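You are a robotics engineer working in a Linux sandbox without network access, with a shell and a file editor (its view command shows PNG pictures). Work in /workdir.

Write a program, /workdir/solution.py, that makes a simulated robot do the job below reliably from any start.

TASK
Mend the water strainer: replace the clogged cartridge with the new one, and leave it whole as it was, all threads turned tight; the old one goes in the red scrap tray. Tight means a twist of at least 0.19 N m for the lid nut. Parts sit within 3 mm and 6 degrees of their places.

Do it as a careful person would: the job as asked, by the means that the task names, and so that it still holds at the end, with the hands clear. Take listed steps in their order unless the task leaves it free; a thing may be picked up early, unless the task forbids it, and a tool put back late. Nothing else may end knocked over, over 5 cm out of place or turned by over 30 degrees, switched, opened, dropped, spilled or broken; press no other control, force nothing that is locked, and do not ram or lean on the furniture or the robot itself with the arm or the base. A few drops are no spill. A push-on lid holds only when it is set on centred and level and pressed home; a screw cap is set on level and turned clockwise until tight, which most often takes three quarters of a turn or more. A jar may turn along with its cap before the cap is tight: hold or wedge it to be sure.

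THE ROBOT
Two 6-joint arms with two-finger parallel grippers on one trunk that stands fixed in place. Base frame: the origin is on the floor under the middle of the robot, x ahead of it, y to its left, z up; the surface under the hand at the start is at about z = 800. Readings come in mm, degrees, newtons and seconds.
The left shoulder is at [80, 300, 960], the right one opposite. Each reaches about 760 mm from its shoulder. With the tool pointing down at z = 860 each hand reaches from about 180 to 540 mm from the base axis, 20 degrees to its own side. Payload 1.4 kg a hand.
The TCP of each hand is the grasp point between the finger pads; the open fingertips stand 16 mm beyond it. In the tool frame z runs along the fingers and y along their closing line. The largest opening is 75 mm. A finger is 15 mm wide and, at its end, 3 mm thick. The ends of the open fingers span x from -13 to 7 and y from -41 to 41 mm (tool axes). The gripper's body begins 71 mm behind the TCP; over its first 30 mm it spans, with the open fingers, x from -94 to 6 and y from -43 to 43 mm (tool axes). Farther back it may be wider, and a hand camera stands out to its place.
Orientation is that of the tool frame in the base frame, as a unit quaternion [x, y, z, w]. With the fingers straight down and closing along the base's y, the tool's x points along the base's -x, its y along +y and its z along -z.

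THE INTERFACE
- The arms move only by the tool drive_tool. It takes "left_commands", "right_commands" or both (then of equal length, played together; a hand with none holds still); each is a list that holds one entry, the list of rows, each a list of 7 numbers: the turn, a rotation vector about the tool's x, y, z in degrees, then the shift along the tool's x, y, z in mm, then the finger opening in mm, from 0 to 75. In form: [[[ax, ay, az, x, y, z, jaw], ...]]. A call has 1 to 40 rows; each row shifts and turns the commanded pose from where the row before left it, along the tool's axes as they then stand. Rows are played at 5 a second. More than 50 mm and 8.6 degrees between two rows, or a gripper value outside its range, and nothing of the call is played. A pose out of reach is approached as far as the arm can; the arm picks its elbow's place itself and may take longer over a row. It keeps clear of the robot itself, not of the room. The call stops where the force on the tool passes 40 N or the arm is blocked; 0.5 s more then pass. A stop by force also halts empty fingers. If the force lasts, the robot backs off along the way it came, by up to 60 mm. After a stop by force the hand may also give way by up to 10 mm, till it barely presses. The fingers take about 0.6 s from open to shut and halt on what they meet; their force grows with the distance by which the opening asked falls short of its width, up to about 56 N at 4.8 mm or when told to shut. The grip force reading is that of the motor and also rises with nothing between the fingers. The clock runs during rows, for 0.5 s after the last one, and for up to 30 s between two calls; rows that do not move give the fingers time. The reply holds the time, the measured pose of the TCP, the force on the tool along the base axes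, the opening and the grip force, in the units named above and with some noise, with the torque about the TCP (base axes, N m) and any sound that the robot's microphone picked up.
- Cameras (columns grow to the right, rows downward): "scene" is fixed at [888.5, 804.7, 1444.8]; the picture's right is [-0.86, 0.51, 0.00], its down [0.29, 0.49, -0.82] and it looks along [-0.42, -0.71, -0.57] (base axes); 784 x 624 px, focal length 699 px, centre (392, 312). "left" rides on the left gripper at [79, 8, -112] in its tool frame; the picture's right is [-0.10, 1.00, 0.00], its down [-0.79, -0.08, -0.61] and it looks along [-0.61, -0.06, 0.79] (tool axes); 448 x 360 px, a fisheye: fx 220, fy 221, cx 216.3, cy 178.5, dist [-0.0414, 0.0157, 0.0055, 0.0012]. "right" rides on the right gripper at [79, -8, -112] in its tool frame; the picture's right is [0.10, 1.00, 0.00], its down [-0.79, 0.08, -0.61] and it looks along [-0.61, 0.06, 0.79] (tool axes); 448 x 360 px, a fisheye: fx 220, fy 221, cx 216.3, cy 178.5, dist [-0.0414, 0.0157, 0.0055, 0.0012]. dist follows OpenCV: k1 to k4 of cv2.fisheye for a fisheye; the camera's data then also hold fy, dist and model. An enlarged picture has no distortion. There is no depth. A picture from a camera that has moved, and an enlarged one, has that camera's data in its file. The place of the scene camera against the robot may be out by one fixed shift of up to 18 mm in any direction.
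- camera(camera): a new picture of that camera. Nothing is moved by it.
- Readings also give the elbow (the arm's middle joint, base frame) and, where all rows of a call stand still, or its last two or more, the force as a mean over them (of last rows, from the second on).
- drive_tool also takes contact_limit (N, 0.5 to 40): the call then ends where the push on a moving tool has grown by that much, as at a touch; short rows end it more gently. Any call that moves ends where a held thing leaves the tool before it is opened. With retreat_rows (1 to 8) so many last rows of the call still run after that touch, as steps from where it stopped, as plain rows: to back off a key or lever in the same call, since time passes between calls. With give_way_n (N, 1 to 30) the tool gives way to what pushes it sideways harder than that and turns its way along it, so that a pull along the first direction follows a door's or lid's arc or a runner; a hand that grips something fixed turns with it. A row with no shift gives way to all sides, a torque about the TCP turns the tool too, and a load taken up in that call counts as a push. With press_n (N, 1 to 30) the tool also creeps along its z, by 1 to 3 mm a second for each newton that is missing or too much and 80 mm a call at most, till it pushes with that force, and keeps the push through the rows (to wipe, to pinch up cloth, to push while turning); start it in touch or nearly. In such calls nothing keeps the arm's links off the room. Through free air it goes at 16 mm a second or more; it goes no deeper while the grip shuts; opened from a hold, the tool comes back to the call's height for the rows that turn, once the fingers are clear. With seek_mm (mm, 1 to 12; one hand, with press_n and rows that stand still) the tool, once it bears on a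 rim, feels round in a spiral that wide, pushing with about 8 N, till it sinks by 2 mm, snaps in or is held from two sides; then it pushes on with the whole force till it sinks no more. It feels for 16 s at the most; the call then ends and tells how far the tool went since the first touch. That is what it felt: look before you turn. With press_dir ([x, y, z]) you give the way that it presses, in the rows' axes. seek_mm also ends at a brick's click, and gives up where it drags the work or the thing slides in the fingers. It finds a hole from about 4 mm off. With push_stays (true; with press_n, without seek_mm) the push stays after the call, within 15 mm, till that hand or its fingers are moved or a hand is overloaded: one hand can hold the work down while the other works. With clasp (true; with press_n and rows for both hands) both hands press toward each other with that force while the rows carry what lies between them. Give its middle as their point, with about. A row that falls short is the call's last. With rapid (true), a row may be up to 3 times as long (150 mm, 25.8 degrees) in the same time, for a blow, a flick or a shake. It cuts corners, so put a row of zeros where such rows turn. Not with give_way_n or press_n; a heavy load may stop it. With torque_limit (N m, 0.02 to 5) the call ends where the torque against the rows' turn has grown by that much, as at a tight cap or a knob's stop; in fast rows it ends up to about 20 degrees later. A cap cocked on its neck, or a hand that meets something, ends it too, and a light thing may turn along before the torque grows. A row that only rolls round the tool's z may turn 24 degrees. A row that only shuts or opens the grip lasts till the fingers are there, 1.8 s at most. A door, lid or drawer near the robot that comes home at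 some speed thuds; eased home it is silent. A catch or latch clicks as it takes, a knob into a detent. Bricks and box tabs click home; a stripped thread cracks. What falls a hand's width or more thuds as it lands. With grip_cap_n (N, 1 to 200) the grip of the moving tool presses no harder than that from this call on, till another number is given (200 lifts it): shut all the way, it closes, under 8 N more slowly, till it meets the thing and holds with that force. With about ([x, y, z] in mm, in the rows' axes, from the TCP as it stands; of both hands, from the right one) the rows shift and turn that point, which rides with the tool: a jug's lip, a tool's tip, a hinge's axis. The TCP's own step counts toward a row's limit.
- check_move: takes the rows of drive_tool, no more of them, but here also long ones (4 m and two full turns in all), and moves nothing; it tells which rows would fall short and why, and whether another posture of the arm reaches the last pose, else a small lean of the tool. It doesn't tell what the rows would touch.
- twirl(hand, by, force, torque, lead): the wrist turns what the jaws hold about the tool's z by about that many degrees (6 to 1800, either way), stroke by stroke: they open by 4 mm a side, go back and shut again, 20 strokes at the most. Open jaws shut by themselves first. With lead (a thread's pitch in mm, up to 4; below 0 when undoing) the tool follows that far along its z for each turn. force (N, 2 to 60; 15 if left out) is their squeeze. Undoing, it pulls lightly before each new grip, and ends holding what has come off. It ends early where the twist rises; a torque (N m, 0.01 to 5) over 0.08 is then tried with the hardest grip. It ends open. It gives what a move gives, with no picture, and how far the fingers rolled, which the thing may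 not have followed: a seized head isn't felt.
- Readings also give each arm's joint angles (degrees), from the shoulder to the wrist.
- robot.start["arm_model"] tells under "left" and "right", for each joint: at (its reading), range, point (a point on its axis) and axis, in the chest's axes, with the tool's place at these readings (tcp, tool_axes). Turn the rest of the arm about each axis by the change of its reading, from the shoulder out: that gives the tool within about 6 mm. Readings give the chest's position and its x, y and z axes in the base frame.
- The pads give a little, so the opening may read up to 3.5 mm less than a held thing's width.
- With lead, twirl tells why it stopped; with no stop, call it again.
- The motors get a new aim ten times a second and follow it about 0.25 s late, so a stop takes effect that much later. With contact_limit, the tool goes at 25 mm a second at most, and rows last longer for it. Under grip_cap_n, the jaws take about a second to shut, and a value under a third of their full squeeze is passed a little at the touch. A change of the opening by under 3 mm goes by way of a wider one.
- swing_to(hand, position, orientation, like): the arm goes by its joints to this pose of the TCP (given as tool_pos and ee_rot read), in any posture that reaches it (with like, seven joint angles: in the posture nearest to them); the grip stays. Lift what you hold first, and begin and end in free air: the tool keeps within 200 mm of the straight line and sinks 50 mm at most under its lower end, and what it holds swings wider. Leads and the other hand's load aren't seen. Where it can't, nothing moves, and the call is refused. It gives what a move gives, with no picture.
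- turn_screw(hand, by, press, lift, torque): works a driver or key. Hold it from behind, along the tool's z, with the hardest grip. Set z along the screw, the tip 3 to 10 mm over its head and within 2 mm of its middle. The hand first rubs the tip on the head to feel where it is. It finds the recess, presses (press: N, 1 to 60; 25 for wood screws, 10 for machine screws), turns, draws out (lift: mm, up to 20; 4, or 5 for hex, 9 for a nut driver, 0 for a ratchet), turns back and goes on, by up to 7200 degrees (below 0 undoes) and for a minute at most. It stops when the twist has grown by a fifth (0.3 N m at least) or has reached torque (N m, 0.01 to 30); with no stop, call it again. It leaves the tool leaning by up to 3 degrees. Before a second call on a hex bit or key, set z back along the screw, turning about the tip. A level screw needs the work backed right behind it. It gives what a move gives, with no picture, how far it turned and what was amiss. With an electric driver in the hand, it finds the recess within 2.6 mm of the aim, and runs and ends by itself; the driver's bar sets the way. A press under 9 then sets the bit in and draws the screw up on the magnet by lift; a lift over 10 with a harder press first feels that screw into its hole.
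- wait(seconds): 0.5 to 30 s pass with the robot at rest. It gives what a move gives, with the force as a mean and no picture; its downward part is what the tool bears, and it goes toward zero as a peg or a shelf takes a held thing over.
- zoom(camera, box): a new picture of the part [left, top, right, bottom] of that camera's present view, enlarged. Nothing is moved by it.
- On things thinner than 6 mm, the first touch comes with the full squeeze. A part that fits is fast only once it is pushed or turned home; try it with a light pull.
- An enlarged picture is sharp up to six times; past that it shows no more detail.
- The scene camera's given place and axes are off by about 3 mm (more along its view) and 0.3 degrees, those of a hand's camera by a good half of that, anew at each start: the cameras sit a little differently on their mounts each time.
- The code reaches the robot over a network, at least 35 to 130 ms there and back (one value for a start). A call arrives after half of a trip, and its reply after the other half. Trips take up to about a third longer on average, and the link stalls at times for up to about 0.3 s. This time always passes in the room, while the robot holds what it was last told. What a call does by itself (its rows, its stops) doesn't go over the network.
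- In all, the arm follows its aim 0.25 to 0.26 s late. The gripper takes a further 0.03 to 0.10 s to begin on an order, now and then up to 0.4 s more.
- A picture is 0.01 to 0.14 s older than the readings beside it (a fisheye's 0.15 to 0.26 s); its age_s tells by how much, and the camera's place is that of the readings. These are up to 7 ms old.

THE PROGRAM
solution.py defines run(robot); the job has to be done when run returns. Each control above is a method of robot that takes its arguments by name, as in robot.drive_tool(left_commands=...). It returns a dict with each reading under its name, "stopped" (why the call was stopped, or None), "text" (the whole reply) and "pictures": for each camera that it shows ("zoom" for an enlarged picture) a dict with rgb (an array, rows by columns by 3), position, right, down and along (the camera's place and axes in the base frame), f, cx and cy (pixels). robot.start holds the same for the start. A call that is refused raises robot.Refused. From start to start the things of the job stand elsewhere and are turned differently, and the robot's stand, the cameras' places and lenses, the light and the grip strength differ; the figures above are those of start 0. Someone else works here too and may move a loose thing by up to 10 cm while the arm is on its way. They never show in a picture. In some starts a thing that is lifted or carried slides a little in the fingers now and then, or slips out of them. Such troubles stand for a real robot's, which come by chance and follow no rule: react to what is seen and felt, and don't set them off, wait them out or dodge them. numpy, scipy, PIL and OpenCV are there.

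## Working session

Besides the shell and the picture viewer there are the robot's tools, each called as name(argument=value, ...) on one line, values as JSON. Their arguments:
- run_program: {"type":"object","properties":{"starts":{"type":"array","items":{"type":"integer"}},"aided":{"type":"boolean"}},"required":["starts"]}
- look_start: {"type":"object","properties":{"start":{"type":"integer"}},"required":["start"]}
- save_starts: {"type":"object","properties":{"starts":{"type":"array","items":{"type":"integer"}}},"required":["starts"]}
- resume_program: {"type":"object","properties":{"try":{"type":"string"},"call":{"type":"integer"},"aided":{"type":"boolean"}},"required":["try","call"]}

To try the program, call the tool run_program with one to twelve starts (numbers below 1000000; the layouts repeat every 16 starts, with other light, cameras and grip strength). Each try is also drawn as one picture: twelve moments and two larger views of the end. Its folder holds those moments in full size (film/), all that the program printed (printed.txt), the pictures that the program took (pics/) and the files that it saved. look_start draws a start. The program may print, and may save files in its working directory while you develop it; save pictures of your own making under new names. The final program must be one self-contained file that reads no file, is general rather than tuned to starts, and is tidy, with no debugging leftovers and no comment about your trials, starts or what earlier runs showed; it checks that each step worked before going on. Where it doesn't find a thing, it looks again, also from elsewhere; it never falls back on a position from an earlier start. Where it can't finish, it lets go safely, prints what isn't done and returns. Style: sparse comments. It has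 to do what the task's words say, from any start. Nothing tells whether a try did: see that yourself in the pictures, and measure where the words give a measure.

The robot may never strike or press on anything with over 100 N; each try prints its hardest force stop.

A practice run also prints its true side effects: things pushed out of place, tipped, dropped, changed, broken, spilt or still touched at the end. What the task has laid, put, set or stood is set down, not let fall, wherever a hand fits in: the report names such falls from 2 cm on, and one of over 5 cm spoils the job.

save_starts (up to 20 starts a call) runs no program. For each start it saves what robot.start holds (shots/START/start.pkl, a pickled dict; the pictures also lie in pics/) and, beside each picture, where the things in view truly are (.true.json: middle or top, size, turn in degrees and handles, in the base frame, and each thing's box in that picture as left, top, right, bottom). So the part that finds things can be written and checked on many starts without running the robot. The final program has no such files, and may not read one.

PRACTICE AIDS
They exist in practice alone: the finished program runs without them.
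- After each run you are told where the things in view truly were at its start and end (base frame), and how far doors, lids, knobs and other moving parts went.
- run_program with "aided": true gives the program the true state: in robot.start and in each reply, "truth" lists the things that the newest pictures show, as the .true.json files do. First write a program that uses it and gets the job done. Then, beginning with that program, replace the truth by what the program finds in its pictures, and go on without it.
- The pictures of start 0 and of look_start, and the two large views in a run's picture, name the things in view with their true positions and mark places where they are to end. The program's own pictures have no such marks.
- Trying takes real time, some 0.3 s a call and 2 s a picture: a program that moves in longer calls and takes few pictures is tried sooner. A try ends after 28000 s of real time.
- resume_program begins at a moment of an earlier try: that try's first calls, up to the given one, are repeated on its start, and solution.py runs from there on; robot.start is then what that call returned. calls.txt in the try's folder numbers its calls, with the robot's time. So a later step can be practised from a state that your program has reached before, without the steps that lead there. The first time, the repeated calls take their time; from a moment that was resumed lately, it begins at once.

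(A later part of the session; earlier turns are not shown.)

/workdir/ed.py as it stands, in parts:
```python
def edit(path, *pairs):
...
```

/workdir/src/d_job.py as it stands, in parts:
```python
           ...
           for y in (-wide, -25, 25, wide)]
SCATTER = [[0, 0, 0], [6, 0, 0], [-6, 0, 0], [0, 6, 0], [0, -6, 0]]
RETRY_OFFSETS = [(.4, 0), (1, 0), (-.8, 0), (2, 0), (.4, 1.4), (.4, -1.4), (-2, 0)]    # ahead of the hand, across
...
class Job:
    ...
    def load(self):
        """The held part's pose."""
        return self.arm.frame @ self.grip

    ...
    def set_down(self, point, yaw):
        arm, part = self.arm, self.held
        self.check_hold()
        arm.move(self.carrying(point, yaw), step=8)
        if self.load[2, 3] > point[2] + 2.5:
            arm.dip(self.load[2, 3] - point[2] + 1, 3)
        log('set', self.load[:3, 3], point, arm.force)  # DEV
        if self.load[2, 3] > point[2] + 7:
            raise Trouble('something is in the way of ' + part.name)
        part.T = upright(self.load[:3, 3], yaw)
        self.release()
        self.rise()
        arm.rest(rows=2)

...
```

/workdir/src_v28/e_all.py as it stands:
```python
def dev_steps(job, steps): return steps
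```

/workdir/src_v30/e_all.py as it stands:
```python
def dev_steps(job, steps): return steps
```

```bash
cd /workdir && sed -n 330,608p src/d_job.py
```

```text
    def confirms(self, part, fit, least):
        """Whether a fit is good enough; a faint one counts if it is just where the part was seen before."""
        return fit.score > least - .1 * (np.linalg.norm(gap(part.T, fit.T)[:3]) < 3.5)

    def find(self, part):
        """Looks where the part was, then all round; tells whether it still lay as it had."""
        if part.T is not None:
            fit = self.examine(part, part.T, 14, part.tilts if part.upset else (0,))
            if self.confirms(part, fit, .5):
                same = fit.tilt == part.tilt and (not fit.tilt or part.round or abs(gap(part.T, fit.T)[5]) < 30)
                part.T, part.seen = fit.T, True
                part.lay(fit.tilt)
                return same
        for arm in [self.arm] + [a for a in self.arms if a is not self.arm and not self.held]:
            self.use(arm)
            if any(self.spot(part, overview) for overview in self.overviews()):
                log('FOUND', part.name, part.tilt, part.T[:3, 3], '%.0f' % yaw_of(part.T), tr(part.name[-3:], 'nuts'))  # DEV
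                return False
        part.upset = True
        raise Trouble(part.name + ' is not to be seen')

    def holds(self, part):
        return -4 - part.narrow * (part.tilt > 0) < self.arm.width - part.width < 4

    def check_hold(self):
        """Measures how the part lies in the fingers."""
        arm, part = self.arm, self.held
        if not self.holds(part):
            raise Trouble(part.name + ' is not in the fingers')
        if part.tilt:
            return
        view = arm.look(corners(self.load, part.size, 10))
        fits = []
        for tilt, reach in [(0, 6), (0, 10), (-12, 8), (12, 8)]:
            T = arm.frame @ pose(PINCH, rot([0, tilt, 0])) @ pose(-PINCH) @ self.grip
            sigma = reach / 2 * np.array([1, 1, 1, 1, 1, .03 if part.round else 1])
            fits.append(locate(view, part.shape, T, sigma, reach, lifts=reach * np.array([-.7, 0, .7]), step=1.5))
            if fits[-1].score > .62:
                break
        fit = max(fits, key=lambda fit: fit.score - .08 * (fit is not fits[0]))
        shot('held', view, fit); log('   held', part.name, '%.2f' % fit.score, gap(self.load, fit.T), 'tilt %.1f' % tilt_of(fit.T), arm.width, len(fits))  # DEV
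        if fit.score > .5:
            self.grip = inv(arm.frame) @ fit.T

    # ------------------------------------------------------------ picking up

    def things(self, part):
        """The pose and size of all that the job has on the bench, but for this part."""
        return [(self.strainer.T, (100, 26, 66))] + [(p.T, p.size) for p in self.parts if p is not part and p.T is not None]

    def clearance(self, part, points):
        """How far points on the bench lie from the other things; tall ones count as wider."""
        return np.min([distance_from(T, size, points) - .3 * max(0, size[2] - 16) for T, size in self.things(part)], 0)

    def fingers(self, part, point, yaw):
        """Where the open fingers come down beside the part."""
        return point[:2] + np.outer((-1, 1), yawed(yaw)[:2, 1]) * (part.width / 2 + 18)

    def finger_room(self, part, point, yaw):
        """How far the fingers keep from other things; in a low grip, also from all that is not bare bench."""
        fingers = self.fingers(part, point, yaw)
        if point[2] - part.pinch > TABLE + 14:
            return min(distance_from(self.seat(p), (0, 0), fingers).min() - p.size[1] for p in (self.lid, *self.nuts))
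        room = self.clearance(part, fingers)
        return (np.minimum(room, at_cells(inside(self.bare), fingers)) if part.pinch < 30 else room).min()

    def hand_room(self, part, T):
        """How far a hand at this pose keeps beside or above the other things."""
        points = carry(T, FINGERS + HULL)
        return min(np.maximum(distance_from(S, np.subtract(size[:2], 10), points[:, :2]) - 10,
                              points[:, 2] - TABLE - size[2]).min() for S, size in self.things(part))

    def square_to(self, yaw, point, arm):
        """The hand heading at the point that closes the fingers along a thing with this heading."""
        return arm.heading(point) + wrap(yaw + 90 - arm.heading(point), 180)

    def lid_twist(self, arm):
        """The hand's heading against the lid's when the lid is gripped on the strainer."""
        return self.square_to(self.strainer.x[2], self.on_strainer(0, 0), arm) - self.strainer.x[2]

    def facing(self, part, least):
        """The hand's heading and lean for picking the part up; one in a tight place is gripped as there is room."""
        arm, point = self.arm, carry(part.T, [0, 0, part.pinch])
        heading, skyline = arm.heading(point), self.skyline(part)
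        usual = heading if part.round else self.square_to(yaw_of(part.T), point, arm)
        wary = bool(part.upset or part.barred) and part.T[2, 3] < TABLE + 14

        def reaches(yaw, lean=least):
            return arm.room(arm.joints_for(hand_pose(point, yaw, lean))) > 10

        if part is self.lid and reaches(yaw_of(part.T) + self.lid_twist(arm)):
            return yaw_of(part.T) + self.lid_twist(arm), least
        if not (part.round or part.narrow):
            return usual, least

        def worth(way):
            yaw, lean = way
            T = hand_pose(point, yaw, lean)
            faults = part.failures(yaw) + (at_cells(skyline, carry(T, HULL)[:, :2]).max() > TABLE + 100)
            faults += .5 * (not part.round and abs(wrap(yaw - usual, 180)) > 1)
            faults += wary * self.screened(carry(T, arm.lens.eye), part.T)
            room = min(self.finger_room(part, point, yaw), 12) + 1.5 * wary * min(self.hand_room(part, T), 4)
            return room - .02 * abs(yaw - heading) - .1 * lean + 30 * reaches(yaw, lean) - 8 * faults
        yaws = [yaw for yaw in usual + np.arange(-180, 181, 15) if abs(yaw - heading) < 91]
        return max([(yaw, lean) for yaw in yaws for lean in {least, max(least, 25 * wary)}], key=worth)

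    def settle_on(self, target, look, tolerance=1.6):
        """Brings the open fingers to the target, by looking and correcting."""
        arm, bumps = self.arm, 0

        def error():
            return carry(target(), PINCH) - arm.pinch

        for k in range(9):
            look()
            log('   settle', error())  # DEV
            if np.abs(error()).max() > 14:
                break
            grace = min(.3 * k, 1.5)
            level = abs(error()[2]) < 2.6 + grace
            if level and np.linalg.norm(error()[:2]) < tolerance + grace:
                return
            bearing = not level and arm.force[2] > 14
            bumps += bearing
            if bumps > 2:
                break
            if k == 5 or bearing or k == 2 and not level:
                arm.move(arm.within_reach(raised(target(), 16), 4), step=8, still=1)
                arm.move(arm.within_reach(target(), 4), step=8)
                continue
            if not level:
                arm.dip(-error()[2])
            if np.linalg.norm(error()[:2]) > tolerance:
                arm.nudge(arm.pinch, error()[:2])
        raise Trouble('the fingers do not get round the part')

    def take_up(self, part, T):
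        """Notes that the part, whose pose is T, now rides with the hand."""
        if part.round:
            T = pose(T[:3, 3], yawed(yaw_of(self.arm.T) + 180))
        self.held, self.grip, self.arm.sag = part, inv(self.arm.frame) @ T, part.sag
        part.T, part.fitted, part.upset, part.seen, part.barred = None, False, part.tilt != 0, False, []

    def shut_on(self, part):
        self.arm.rest(0, 2)
        log('grasp', part.name, self.arm.width, self.arm.force)  # DEV
        if not self.holds(part):
            raise Trouble('the fingers missed ' + part.name)

    def walled(self, points):
        """Whether points lie among the tall things to either side of the work."""
        x, y = points[..., 0], points[..., 1]
        return (y > self.tray.T[1, 3] + 60) | (x > 465) & (y < self.strainer.x[1] - 350)

    def skyline(self, part):
        """The height that the hand has to keep over each cell of the bench; things far from the work count as tall."""
        x = GRID[..., 0]
        tops = np.select([self.bare, x < 470], [0, 22], 60)
        tops[:near_edge(self.bare) + 6] = 0
        tops[x < TRUNK] = 130
        tops[self.walled(GRID)] = 400
        for T, size in self.things(part):
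            tops = np.maximum(tops, size[2] * (distance_from(T, size) == 0))
        return TABLE + 10 + cv2.dilate(np.float32(tops), np.ones((9, 9)))

    def can_lean(self, T, skyline):
        """Whether the arm reaches this pose with the whole hand clear of the things on the bench."""
        hull = carry(T, HULL)
        return ((hull[:, 2] > at_cells(skyline, hull[:, :2])).all() and
                all(self.arm.room(self.arm.joints_for(raised(T, dz))) > 13 for dz in (0, 75)))

    def tipping(self, part, T, skyline):
        """The hand heading from which a fallen part at T can be gripped for a quarter turn, or None."""
        point = carry(T, [0, 0, part.pinch])
        yaws = self.arm.heading(point) + np.array([0, 25, -25, 50, -50]) if part.round else [yaw_of(T) + 90]
        return next((yaw for yaw in yaws if self.can_lean(hand_pose(point, yaw, TIP), skyline) and
                     self.finger_room(part, point, yaw) > 8 and part.failures(yaw) < 2), None)

    def pick(self, part, later):
        """Picks the part up as it lies, if possible with an arm that also reaches its later poses."""
        def target(height):
            if part.round:
                return hand_pose(carry(part.T, [0, 0, height]), yaw, lean)
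            return part.T @ hand_pose([0, 0, height], twist, lean)

        def look():
            fit = self.examine(part, part.T, 10, [part.tilt])
            if self.confirms(part, fit, .45):
                part.T = fit.T
            elif not hidden:
                raise Trouble(part.name + ' is not where it was')

        if part.T is None:
            self.find(part)
        for _ in range(6):
            fallen = part.tilt and part is not self.old
            arm, lean = self.choose(part, [part.T, raised(part.T, 30)], [TURNING_SIDE] if fallen else later)
            self.use(arm)
            yaw = None
            if fallen and part.T[2, 3] < TABLE + 14:
                skyline = self.skyline(part)
                yaws = (self.tipping(part, shifted(part.T, d), skyline) for d in SCATTER)
                yaw = next((yaw for yaw in yaws if yaw is not None), None)
            yaw, lean = self.facing(part, lean) if yaw is None else (yaw, TIP)
            twist = yaw - yaw_of(part.T)
            log('pick', part.name, part.tilt, lean, '%.0f' % wrap(yaw - arm.heading(part.T[:3, 3])))  # DEV
            self.travel(target(max(LEVEL - part.T[2, 3], part.size[2] + 30)), jaw=part.width + 26)
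            hidden = part.upset and self.screened(carry(target(part.pinch), arm.lens.eye), part.T)
            if hidden and (part.seen or self.find(part)):
                self.glance(12)
                look()
                part.seen = False
                break
            if not hidden and self.find(part):
                arm.move(arm.within_reach(target(part.size[2] + 20), 2), step=12)
                if self.find(part):
                    break
                part.barred.append(yaw)
        else:
            raise Trouble(part.name + ' is not where it was')
        try:
            arm.move(target(part.pinch + 1), step=8)
            self.settle_on(lambda: target(part.pinch), look)
        except Trouble:
            part.barred.append(yaw)
            for finger in self.fingers(part, part.T[:3, 3], yaw) if arm.force[2] > 8 else ():
                self.bare &= np.linalg.norm(GRID - finger, axis=-1) > 5
            raise
        self.shut_on(part)
        T = part.T if tilt_of(part.T) > 5 else pose(part.T[:3, 3], yawed(yaw_of(part.T)))
        if lean == TIP or part.tilt == 45 and abs(wrap(twist - 90, 180)) < 1:
            T = pose(T[:3, 3], yawed(yaw - 90 if part.round else yaw_of(T))) @ part.stance
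            part.lay(max(15, part.tilt - QUARTER))
            T = T @ inv(part.stance)
        self.take_up(part, T)
        self.rise()

    def fetch(self, part, later):
        """Picks the part up; one that has fallen over is first stood up again, a quarter turn at a time."""
        for _ in range(8):
            if not self.held:
                self.pick(part, later)
            if not part.tilt or part is self.old:
                return
            self.park()
            self.find(part)
        raise Trouble(part.name + ' cannot be stood up')

    def lift_out(self, part, jaw, later=()):
        """Draws the lid or the old cartridge straight up out of its seat."""
        def target(height):
            point = self.on_strainer(0, part.seat[1] + part.pinch + height)
            yaw = arm.heading(point) if part.round else self.square_to(self.strainer.x[2], point, arm)
            return hand_pose(point, yaw, lean)

        arm, lean = self.choose(part, self.stations(part), later)
        self.use(arm)
        self.hover(lambda: target(32), jaw=jaw)
        arm.move(target(1), step=8)
        self.settle_on(lambda: target(0), self.sight)
        self.shut_on(part)
        self.take_up(part, self.seat(part))
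        for height in (9, 25, 47) if part.round else (38,):
            arm.move(target(height), step=6)
            log('pull', arm.pinch - self.on_strainer(0, 0), arm.force, tr('clog', 'body'))  # DEV
        self.sight()
        self.check_hold()

    # ------------------------------------------------------------ putting down

    def carrying(self, point, yaw):
        """The hand pose that stands the held part upright at this point."""
        return pose(point, yawed(yaw)) @ inv(pose(self.arm.mount) @ self.grip)

    def release(self):
        part, self.held, self.arm.sag = self.held, None, 0
        self.arm.rest(rows=2)
        self.arm.rest(part.width + 18, 2)
```

```bash
cd /workdir && sed -n 662,1012p src/d_job.py
```

```text
    def park(self):
        """Sets the held part down on a bare piece of bench."""
        arm, part = self.arm, self.held
        bare, T = self.bare.copy(), None
        for _ in range(4):
            spot = self.free_spot(part, arm, bare)
            if spot is None or T is not None and np.linalg.norm(gap(T, spot)[:2]) < 6:
                break
            T = upright(spot[:3, 3], arm.heading(spot[:3, 3])) if part.round else spot
            self.travel(self.carrying(T[:3, 3] + UP * (LEVEL - TABLE - 10), yaw_of(T)))
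            view = self.look()
            shot('spot', view)  # DEV
            bare &= ~in_the_way(view, distance_from(T, part.size) < 25)
        if T is None:
            list(self.overviews(here=False))
            self.margin = max(self.margin - 3, -9)
            raise Trouble('there is no room on the bench for ' + part.name)
        try:
            self.set_down(T[:3, 3], yaw_of(T))
        except Trouble:
            self.bare &= distance_from(T, part.size) > 0
            raise

    def line_up(self, yaw, mouth, offset):
        """Brings the held part over its seat, just above the height `mouth`; tells whether it got there."""
        arm, part = self.arm, self.held
        for k in range(12):
            self.sight()
            foot = self.load[:3, 3]
            above, arc = foot[2] - TABLE - mouth, arm.levers(foot)[:3, 1]
            error = (self.seat(part)[:2, 3] + yawed(yaw_of(arm.T) + 180)[:2, :2] @ offset - foot[:2] +
                     arc[:2] / arc[2] * (above + 1))
            if not part.round:
                error = np.r_[error, wrap(yaw() - yaw_of(self.load))]
            log('   servo', '%.1f' % above, error)  # DEV
            if np.linalg.norm(error) > 18:
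                break
            if not 1.5 < above < 13:
                arm.dip(above - 7)
            elif np.linalg.norm(error) > .6 + .1 * k:
                arm.nudge(foot, error)
            else:
                return True
        return False

    def insert(self, yaw, mouth, seat):
        """Lowers the held part into the strainer, from the height `mouth` to the height `seat`."""
        arm, part = self.arm, self.held
        x, touch = part.seat[0], 0

        def goal(z):
            return self.carrying(self.on_strainer(x, z), yaw())

        def height():
            return self.load[2, 3] - TABLE

        self.hover(lambda: goal(max(mouth + 20, 78)))
        for ahead, across in RETRY_OFFSETS:
            self.check_hold()
            arm.move(goal(mouth + 8), step=8)
            if self.line_up(yaw, mouth, (ahead - .85 * touch, across)):
                arm.dip(height() - max(seat, mouth - 9), 3)
                self.sight()
                log('dipped', '%.1f' % (height() - mouth), self.load[:3, 3] - self.on_strainer(x, 0), arm.force, tr(part.name[-3:], 'nuts'))  # DEV
                if height() > mouth - 4:
                    # The height of the touch shows how far the pictures are out along the line of sight.
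                    touch = np.clip(height() - mouth, -3, 2)
                else:
                    if height() > seat + 2:
                        arm.move(goal(seat - 3), step=5)
                        self.sight()
                    log('lowered', '%.1f' % (height() - seat), self.load[:3, 3] - self.on_strainer(x, 0), arm.force)  # DEV
                    if height() > seat + 2:
                        arm.dip(height() - seat + 4, 2)
                        self.sight()
                        log('pressed', '%.1f' % (height() - seat), self.load[:3, 3] - self.on_strainer(x, 0), arm.force)  # DEV
                    if height() < seat + 3:
                        part.fitted = True
                        self.release()
                        return self.rise()
            arm.move(goal(mouth + 20), step=6)
            self.sight()
        raise Trouble(part.name + ' does not go in')

    def missing(self, part):
        """Notes that the part is not at its seat after all."""
        part.fitted, part.upset, part.T = False, True, upright(self.seat(part)[:3, 3], self.strainer.x[2])
        return Trouble(part.name + ' is not in its place')

    # ------------------------------------------------------------ the nuts

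    def on_nut(self, nut, angle, z=None):
        point = self.on_strainer(nut.seat[0], z or LID_TOP + 11.5 + np.clip(nut.turned, 0, THREAD) / 360)
        return hand_pose(point, self.arm.heading(point) + angle, LEAN)

    def hand_angle(self):
        return self.arm.angle(self.arm.T)

    def roll(self, nut, to, per=8, **options):
        """Turns the hand about the stud to this angle from the arm's heading."""
        start = self.hand_angle()
        angles = np.linspace(start, to, int(abs(to - start) / per) + 2)[1:]
        self.arm.swivel([self.on_nut(nut, angle) for angle in angles], **options)

    def straddle(self, nut, start):
        """Puts the open fingers round a nut, after trying the stroke out above it."""
        self.use(self.choose(nut, self.stations(nut), leans=[LEAN])[0])
        arm, seen = self.arm, False
        self.hover(lambda: self.on_nut(nut, 0, 84), jaw=44)
        for angle in (-start, 0, start):
            self.roll(nut, angle, 16, rapid=True, still=4)
            seen |= self.seated(nut, self.sight(), 9)
        nut.tight = False
        if not seen:
            raise self.missing(nut)
        arm.move(arm.within_reach(self.on_nut(nut, start), 4), jaw=41, step=8)
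        self.settle_on(lambda: self.on_nut(nut, start), self.sight)
        self.shut_on(nut)

    def regrip(self, nut, start):
        self.arm.rest(41)
        self.strainer.loosen(.3)
        self.roll(nut, start, 16, rapid=True, still=4)
        self.settle_on(lambda: self.on_nut(nut, start), self.sight, 2.2)
        self.shut_on(nut)

    def stroke(self, nut, to, **options):
        start = self.hand_angle()
        try:
            self.roll(nut, to, learn=False, still=1, **options)
        finally:
            nut.turned += self.hand_angle() - start
        log('stroke %.0f' % nut.turned, self.arm.width, self.seat(nut)[:3, 3] - self.arm.pinch, self.arm.force, self.arm.torque * 100, nut_truth(self, nut))  # DEV
        if not self.holds(nut):
            raise Trouble('the fingers slipped off a nut')

    def unscrew(self, nut):
        self.straddle(nut, -SWING)
        arm = self.arm
        for _ in range(14):
            if nut.turned + 2 * SWING < THREAD + 40:
                self.stroke(nut, SWING)
            else:
                before, grip = arm.pinch[2], inv(arm.frame) @ raised(self.seat(nut), 3.6)
                self.stroke(nut, SWING, draw=20)
                log('drawn', arm.pinch[2] - before, arm.force)  # DEV
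                if arm.pinch[2] < before + 14:
                    arm.dip(arm.pinch[2] - before - 26, 2)
                log('lift', arm.pinch[2] - before, arm.force)  # DEV
                if arm.pinch[2] > before + 7:
                    return self.take_up(nut, arm.frame @ grip)
            self.regrip(nut, -SWING)
        raise Trouble('a nut does not come off')

    def screw_on(self, nut):
        if not nut.fitted:
            self.fetch(nut, self.stations(nut))
            nut.turned = THREAD
            self.insert(lambda: self.arm.heading(self.seat(nut)[:3, 3]), STUD_TOP, LID_TOP + 4)
        self.straddle(nut, SWING)
        idle = [.06]
        while nut.turned > 45:
            if self.hand_angle() < 0:
                self.regrip(nut, SWING)
            to = max(-SWING, self.hand_angle() - nut.turned + 35)
            try:
                self.stroke(nut, to, press=4 * (nut.turned > THREAD - 500), torque_limit=.3)
            except Trouble:
                nut.turned = 0
                raise
            idle.append(self.arm.torque[2])
        self.tighten(nut, np.median(idle))

    def tighten(self, nut, idle):
        """Turns on in small steps till the twist is well over what the task asks."""
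        arm, angle, firm = self.arm, self.hand_angle(), 0
        for _ in range(150):
            twist = arm.torque[2] - idle
            firm = firm + 1 if twist > TIGHT + .05 else 0
            if firm > 5 or firm > 1 and twist > TIGHT + .14:
                break
            if angle < -SWING:
                self.regrip(nut, SWING)
                angle = self.hand_angle()
            angle -= np.clip((TIGHT + .16 - twist) / .03, 2.5, 12)
            self.stroke(nut, angle)
        else:
            raise Trouble('a nut does not come tight')
        arm.rest(44, 2)
        nut.turned = 0
        self.rise()
        for angle in (self.hand_angle(), 0, 45):
            self.roll(nut, angle, 16, rapid=True, still=3)
            if self.seated(nut, self.sight(), 2.5):
                nut.tight = True
                return print('A nut is down on the lid, tight at %.2f N m.' % twist)
        raise Trouble('a nut is not down on the lid')

    # ------------------------------------------------------------ the other steps

    def survey(self):
        self.use(self.right)
        self.hover(lambda: hand_pose(self.on_strainer(0, 130), self.arm.heading(self.on_strainer(0, 0)), LEAN))
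        self.bare |= bare_bench(self.look())
        for k, overview in enumerate(self.overviews(here=False)):
            unseen = [part for part in (self.tray, self.new) if part.T is None and not self.spot(part, overview)]
            if k >= 2 and not unseen:
                break
        for part in unseen:
            self.use(self.left)
            self.find(part)
        log('survey', self.tray.T[:3, 3], self.new.T[:3, 3], self.strainer.x, tr('tray', 'new c', 'body'))  # DEV
        # Room is kept for the lid before the nuts are put down.
        self.lid.T = self.free_spot(self.lid, self.choose(self.lid, self.stations(self.lid))[0], self.bare)
        self.strainer.pin()

    def take_off_nut(self, nut):
        if nut.fitted:
            self.unscrew(nut)
        if self.held:
            self.park()
        self.find(nut)

    def take_off_lid(self):
        if self.lid.fitted:
            self.lift_out(self.lid, 66)
        if self.held:
            self.park()
        self.find(self.lid)

    def over_tray(self, height):
        return self.tray.T[:3, 3] * [1, 1, 0] + [0, -12, TABLE + height]

    def scrapped(self):
        """Whether the old cartridge is seen in the tray."""
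        view = self.look()
        layers, shown = view.plan(18)
        area = (layers[BROWN][shown & (distance_from(self.tray.T, (45, 45)) == 0)] > .25).sum() * CELL ** 2
        shot('tray', view); log('scrapped', area, tr('clog', 'tray'))  # DEV
        return area > 500

    def scrap_old(self):
        later = [pose(self.over_tray(z)) for z in (3, 55)]
        if self.old.fitted:
            self.lift_out(self.old, 54, later)
        elif not self.held:
            self.use(self.choose(self.old, later)[0])
            self.travel(hand_pose(self.over_tray(110), self.arm.heading(self.over_tray(0)) / 2, LEAN))
            self.find(self.tray)
            if self.scrapped():
                return
            self.fetch(self.old, later)
        for _ in range(4):
            yaw = self.arm.heading(self.over_tray(0)) / 2 + yaw_of(self.load) - yaw_of(self.arm.T) - 180
            self.travel(self.carrying(self.over_tray(76), yaw))
            if self.find(self.tray):
                self.set_down(self.over_tray(3), yaw)
                if self.scrapped():
                    return
                break
        raise Trouble('the old cartridge is not in the tray')

    def fit_new(self):
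        if not self.new.fitted:
            self.fetch(self.new, self.stations(self.new))
            self.insert(lambda: self.arm.heading(self.on_strainer(0, 0)), BODY_TOP, WELL_FLOOR)
        if not self.seated(self.new, self.sight()):
            raise self.missing(self.new)
        log(tr('new c', 'body'))  # DEV

    def fit_lid(self):
        if not self.lid.fitted:
            self.fetch(self.lid, self.stations(self.lid))
            middle = self.on_strainer(0, 0)
            roll = self.arm.angle(self.carrying(middle, self.strainer.x[2]))
            self.insert(lambda: self.strainer.x[2] + 180 * (abs(roll) > 110), STUD_TOP, BODY_TOP)
        if not self.seated(self.lid, self.sight()):
            raise Trouble('the lid is not down on the strainer')
        log(tr('r lid', 'body'))  # DEV

    # ------------------------------------------------------------ trouble

    def come_free(self):
        """Takes stock of the fingers after a trouble and lifts the hand; returns a part that has slipped out."""
        lost = self.held if self.held and not self.holds(self.held) else None
        if lost:
            lost.T, lost.upset = upright(self.load[:3, 3], yaw_of(self.load)), True
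            lost.lay(0)
            self.held, self.arm.sag = None, 0
            log('LOST', lost.name, self.load[:3, 3], tr(lost.name[-3:], 'nuts'))  # DEV
        if self.arm:
            if not self.held:
                self.arm.rest(max(self.arm.width, 44), 2)
            self.rise()
        for arm in self.arms:
            if not arm.in_step:
                arm.resync()
        return lost

    def recover(self, afresh):
        """Gets ready for another try; `afresh` also gives up the present grip."""
        lost = self.come_free()
        if lost and np.linalg.norm(gap(lost.T, self.seat(lost))[:2]) < 20 and self.seated(lost, play=6):
            lost.T, lost.fitted = None, True
        if self.arm:
            self.seek_strainer()
        if afresh and self.held:
            self.park()

    def attempt(self, step, tries=7):
        """Does a step, trying again after trouble; returns the last trouble if it cannot be done."""
        for k in range(tries):
            try:
                if k:
                    self.recover(k in (3, 5))
                return step()
            except Exception as error:
                log('TROUBLE', repr(error), tb())  # DEV
                trouble = error
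        return trouble

    def leave(self):
        """Puts down what is still held and takes the hand away."""
        for k in range(4):
            try:
                self.come_free()
                if self.held and k < 2:
                    self.park()
                elif self.held:
                    self.arm.dip(self.load[2, 3] - TABLE, 1)
                    self.release()
                return self.stow()
            except Exception as error:
                print('While clearing away:', error)


def run(robot):
    robot = Spy(robot)  # DEV
    job = Job(robot)
    steps = job.steps()
    steps = dev_steps(job, steps)  # DEV
    for k, (name, step) in enumerate(steps):
        log('=====', name)  # DEV
        trouble = job.attempt(step)
        if trouble:
            print('Stopped: %s. Not done: %s.' % (trouble, ', '.join(name for name, _ in steps[k:])))
            break
    else:
        print('The strainer is mended.')
    job.leave()
    log('end', tr('nuts', 'r lid', 'body', 'cartridge'))  # DEV
```

```bash
cd /workdir && cp -r src src_v32 && python3 - <<'E'
from ed import edit
edit('d_job.py', "        if self.load[2, 3] > point[2] + 7:\n", "        if self.load[2, 3] > point[2] + (13 if part.tilt else 7):\n",
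 "SCATTER = [[0, 0, 0], [6, 0, 0], [-6, 0, 0], [0, 6, 0], [0, -6, 0]]", "SCATTER = [[0, 0, 0], [4, 0, 0], [-4, 0, 0], [0, 4, 0], [0, -4, 0]]")
E
diff src_v32/d_job.py src/d_job.py; ./mk.sh d_job.py e_all.py; (time python3 mock.py 7 | tail -5) 2>&1 | tail -10; ./final.sh
```

```text
24c24
< SCATTER = [[0, 0, 0], [6, 0, 0], [-6, 0, 0], [0, 6, 0], [0, -6, 0]]
---
> SCATTER = [[0, 0, 0], [4, 0, 0], [-4, 0, 0], [0, 4, 0], [0, -4, 0]]
616c616
<         if self.load[2, 3] > point[2] + 7:
---
>         if self.load[2, 3] > point[2] + (13 if part.tilt else 7):
A nut is down on the lid, tight at 0.37 N m.
A nut is down on the lid, tight at 0.37 N m.
The strainer is mended.
7 t 679 calls 431 leaflet 99 {-1: [np.float64(-1.0), np.float64(-28.327084023541374)], 1: [np.float64(1.0), np.float64(-28.425645600014036)]} {'lid': [-0.0, 0.0, 42.0], 'old': [13.0, -1.0, 4.0], 'new': [-0.0, 0.0, 8.0], 1: [56.0, 0.0, 50.0], -1: [-56.0, -0.0, 50.0]} troubles 0

real	0m34.697s
user	0m33.551s
sys	0m1.071s
 1823 10321 83487 solution.py
```

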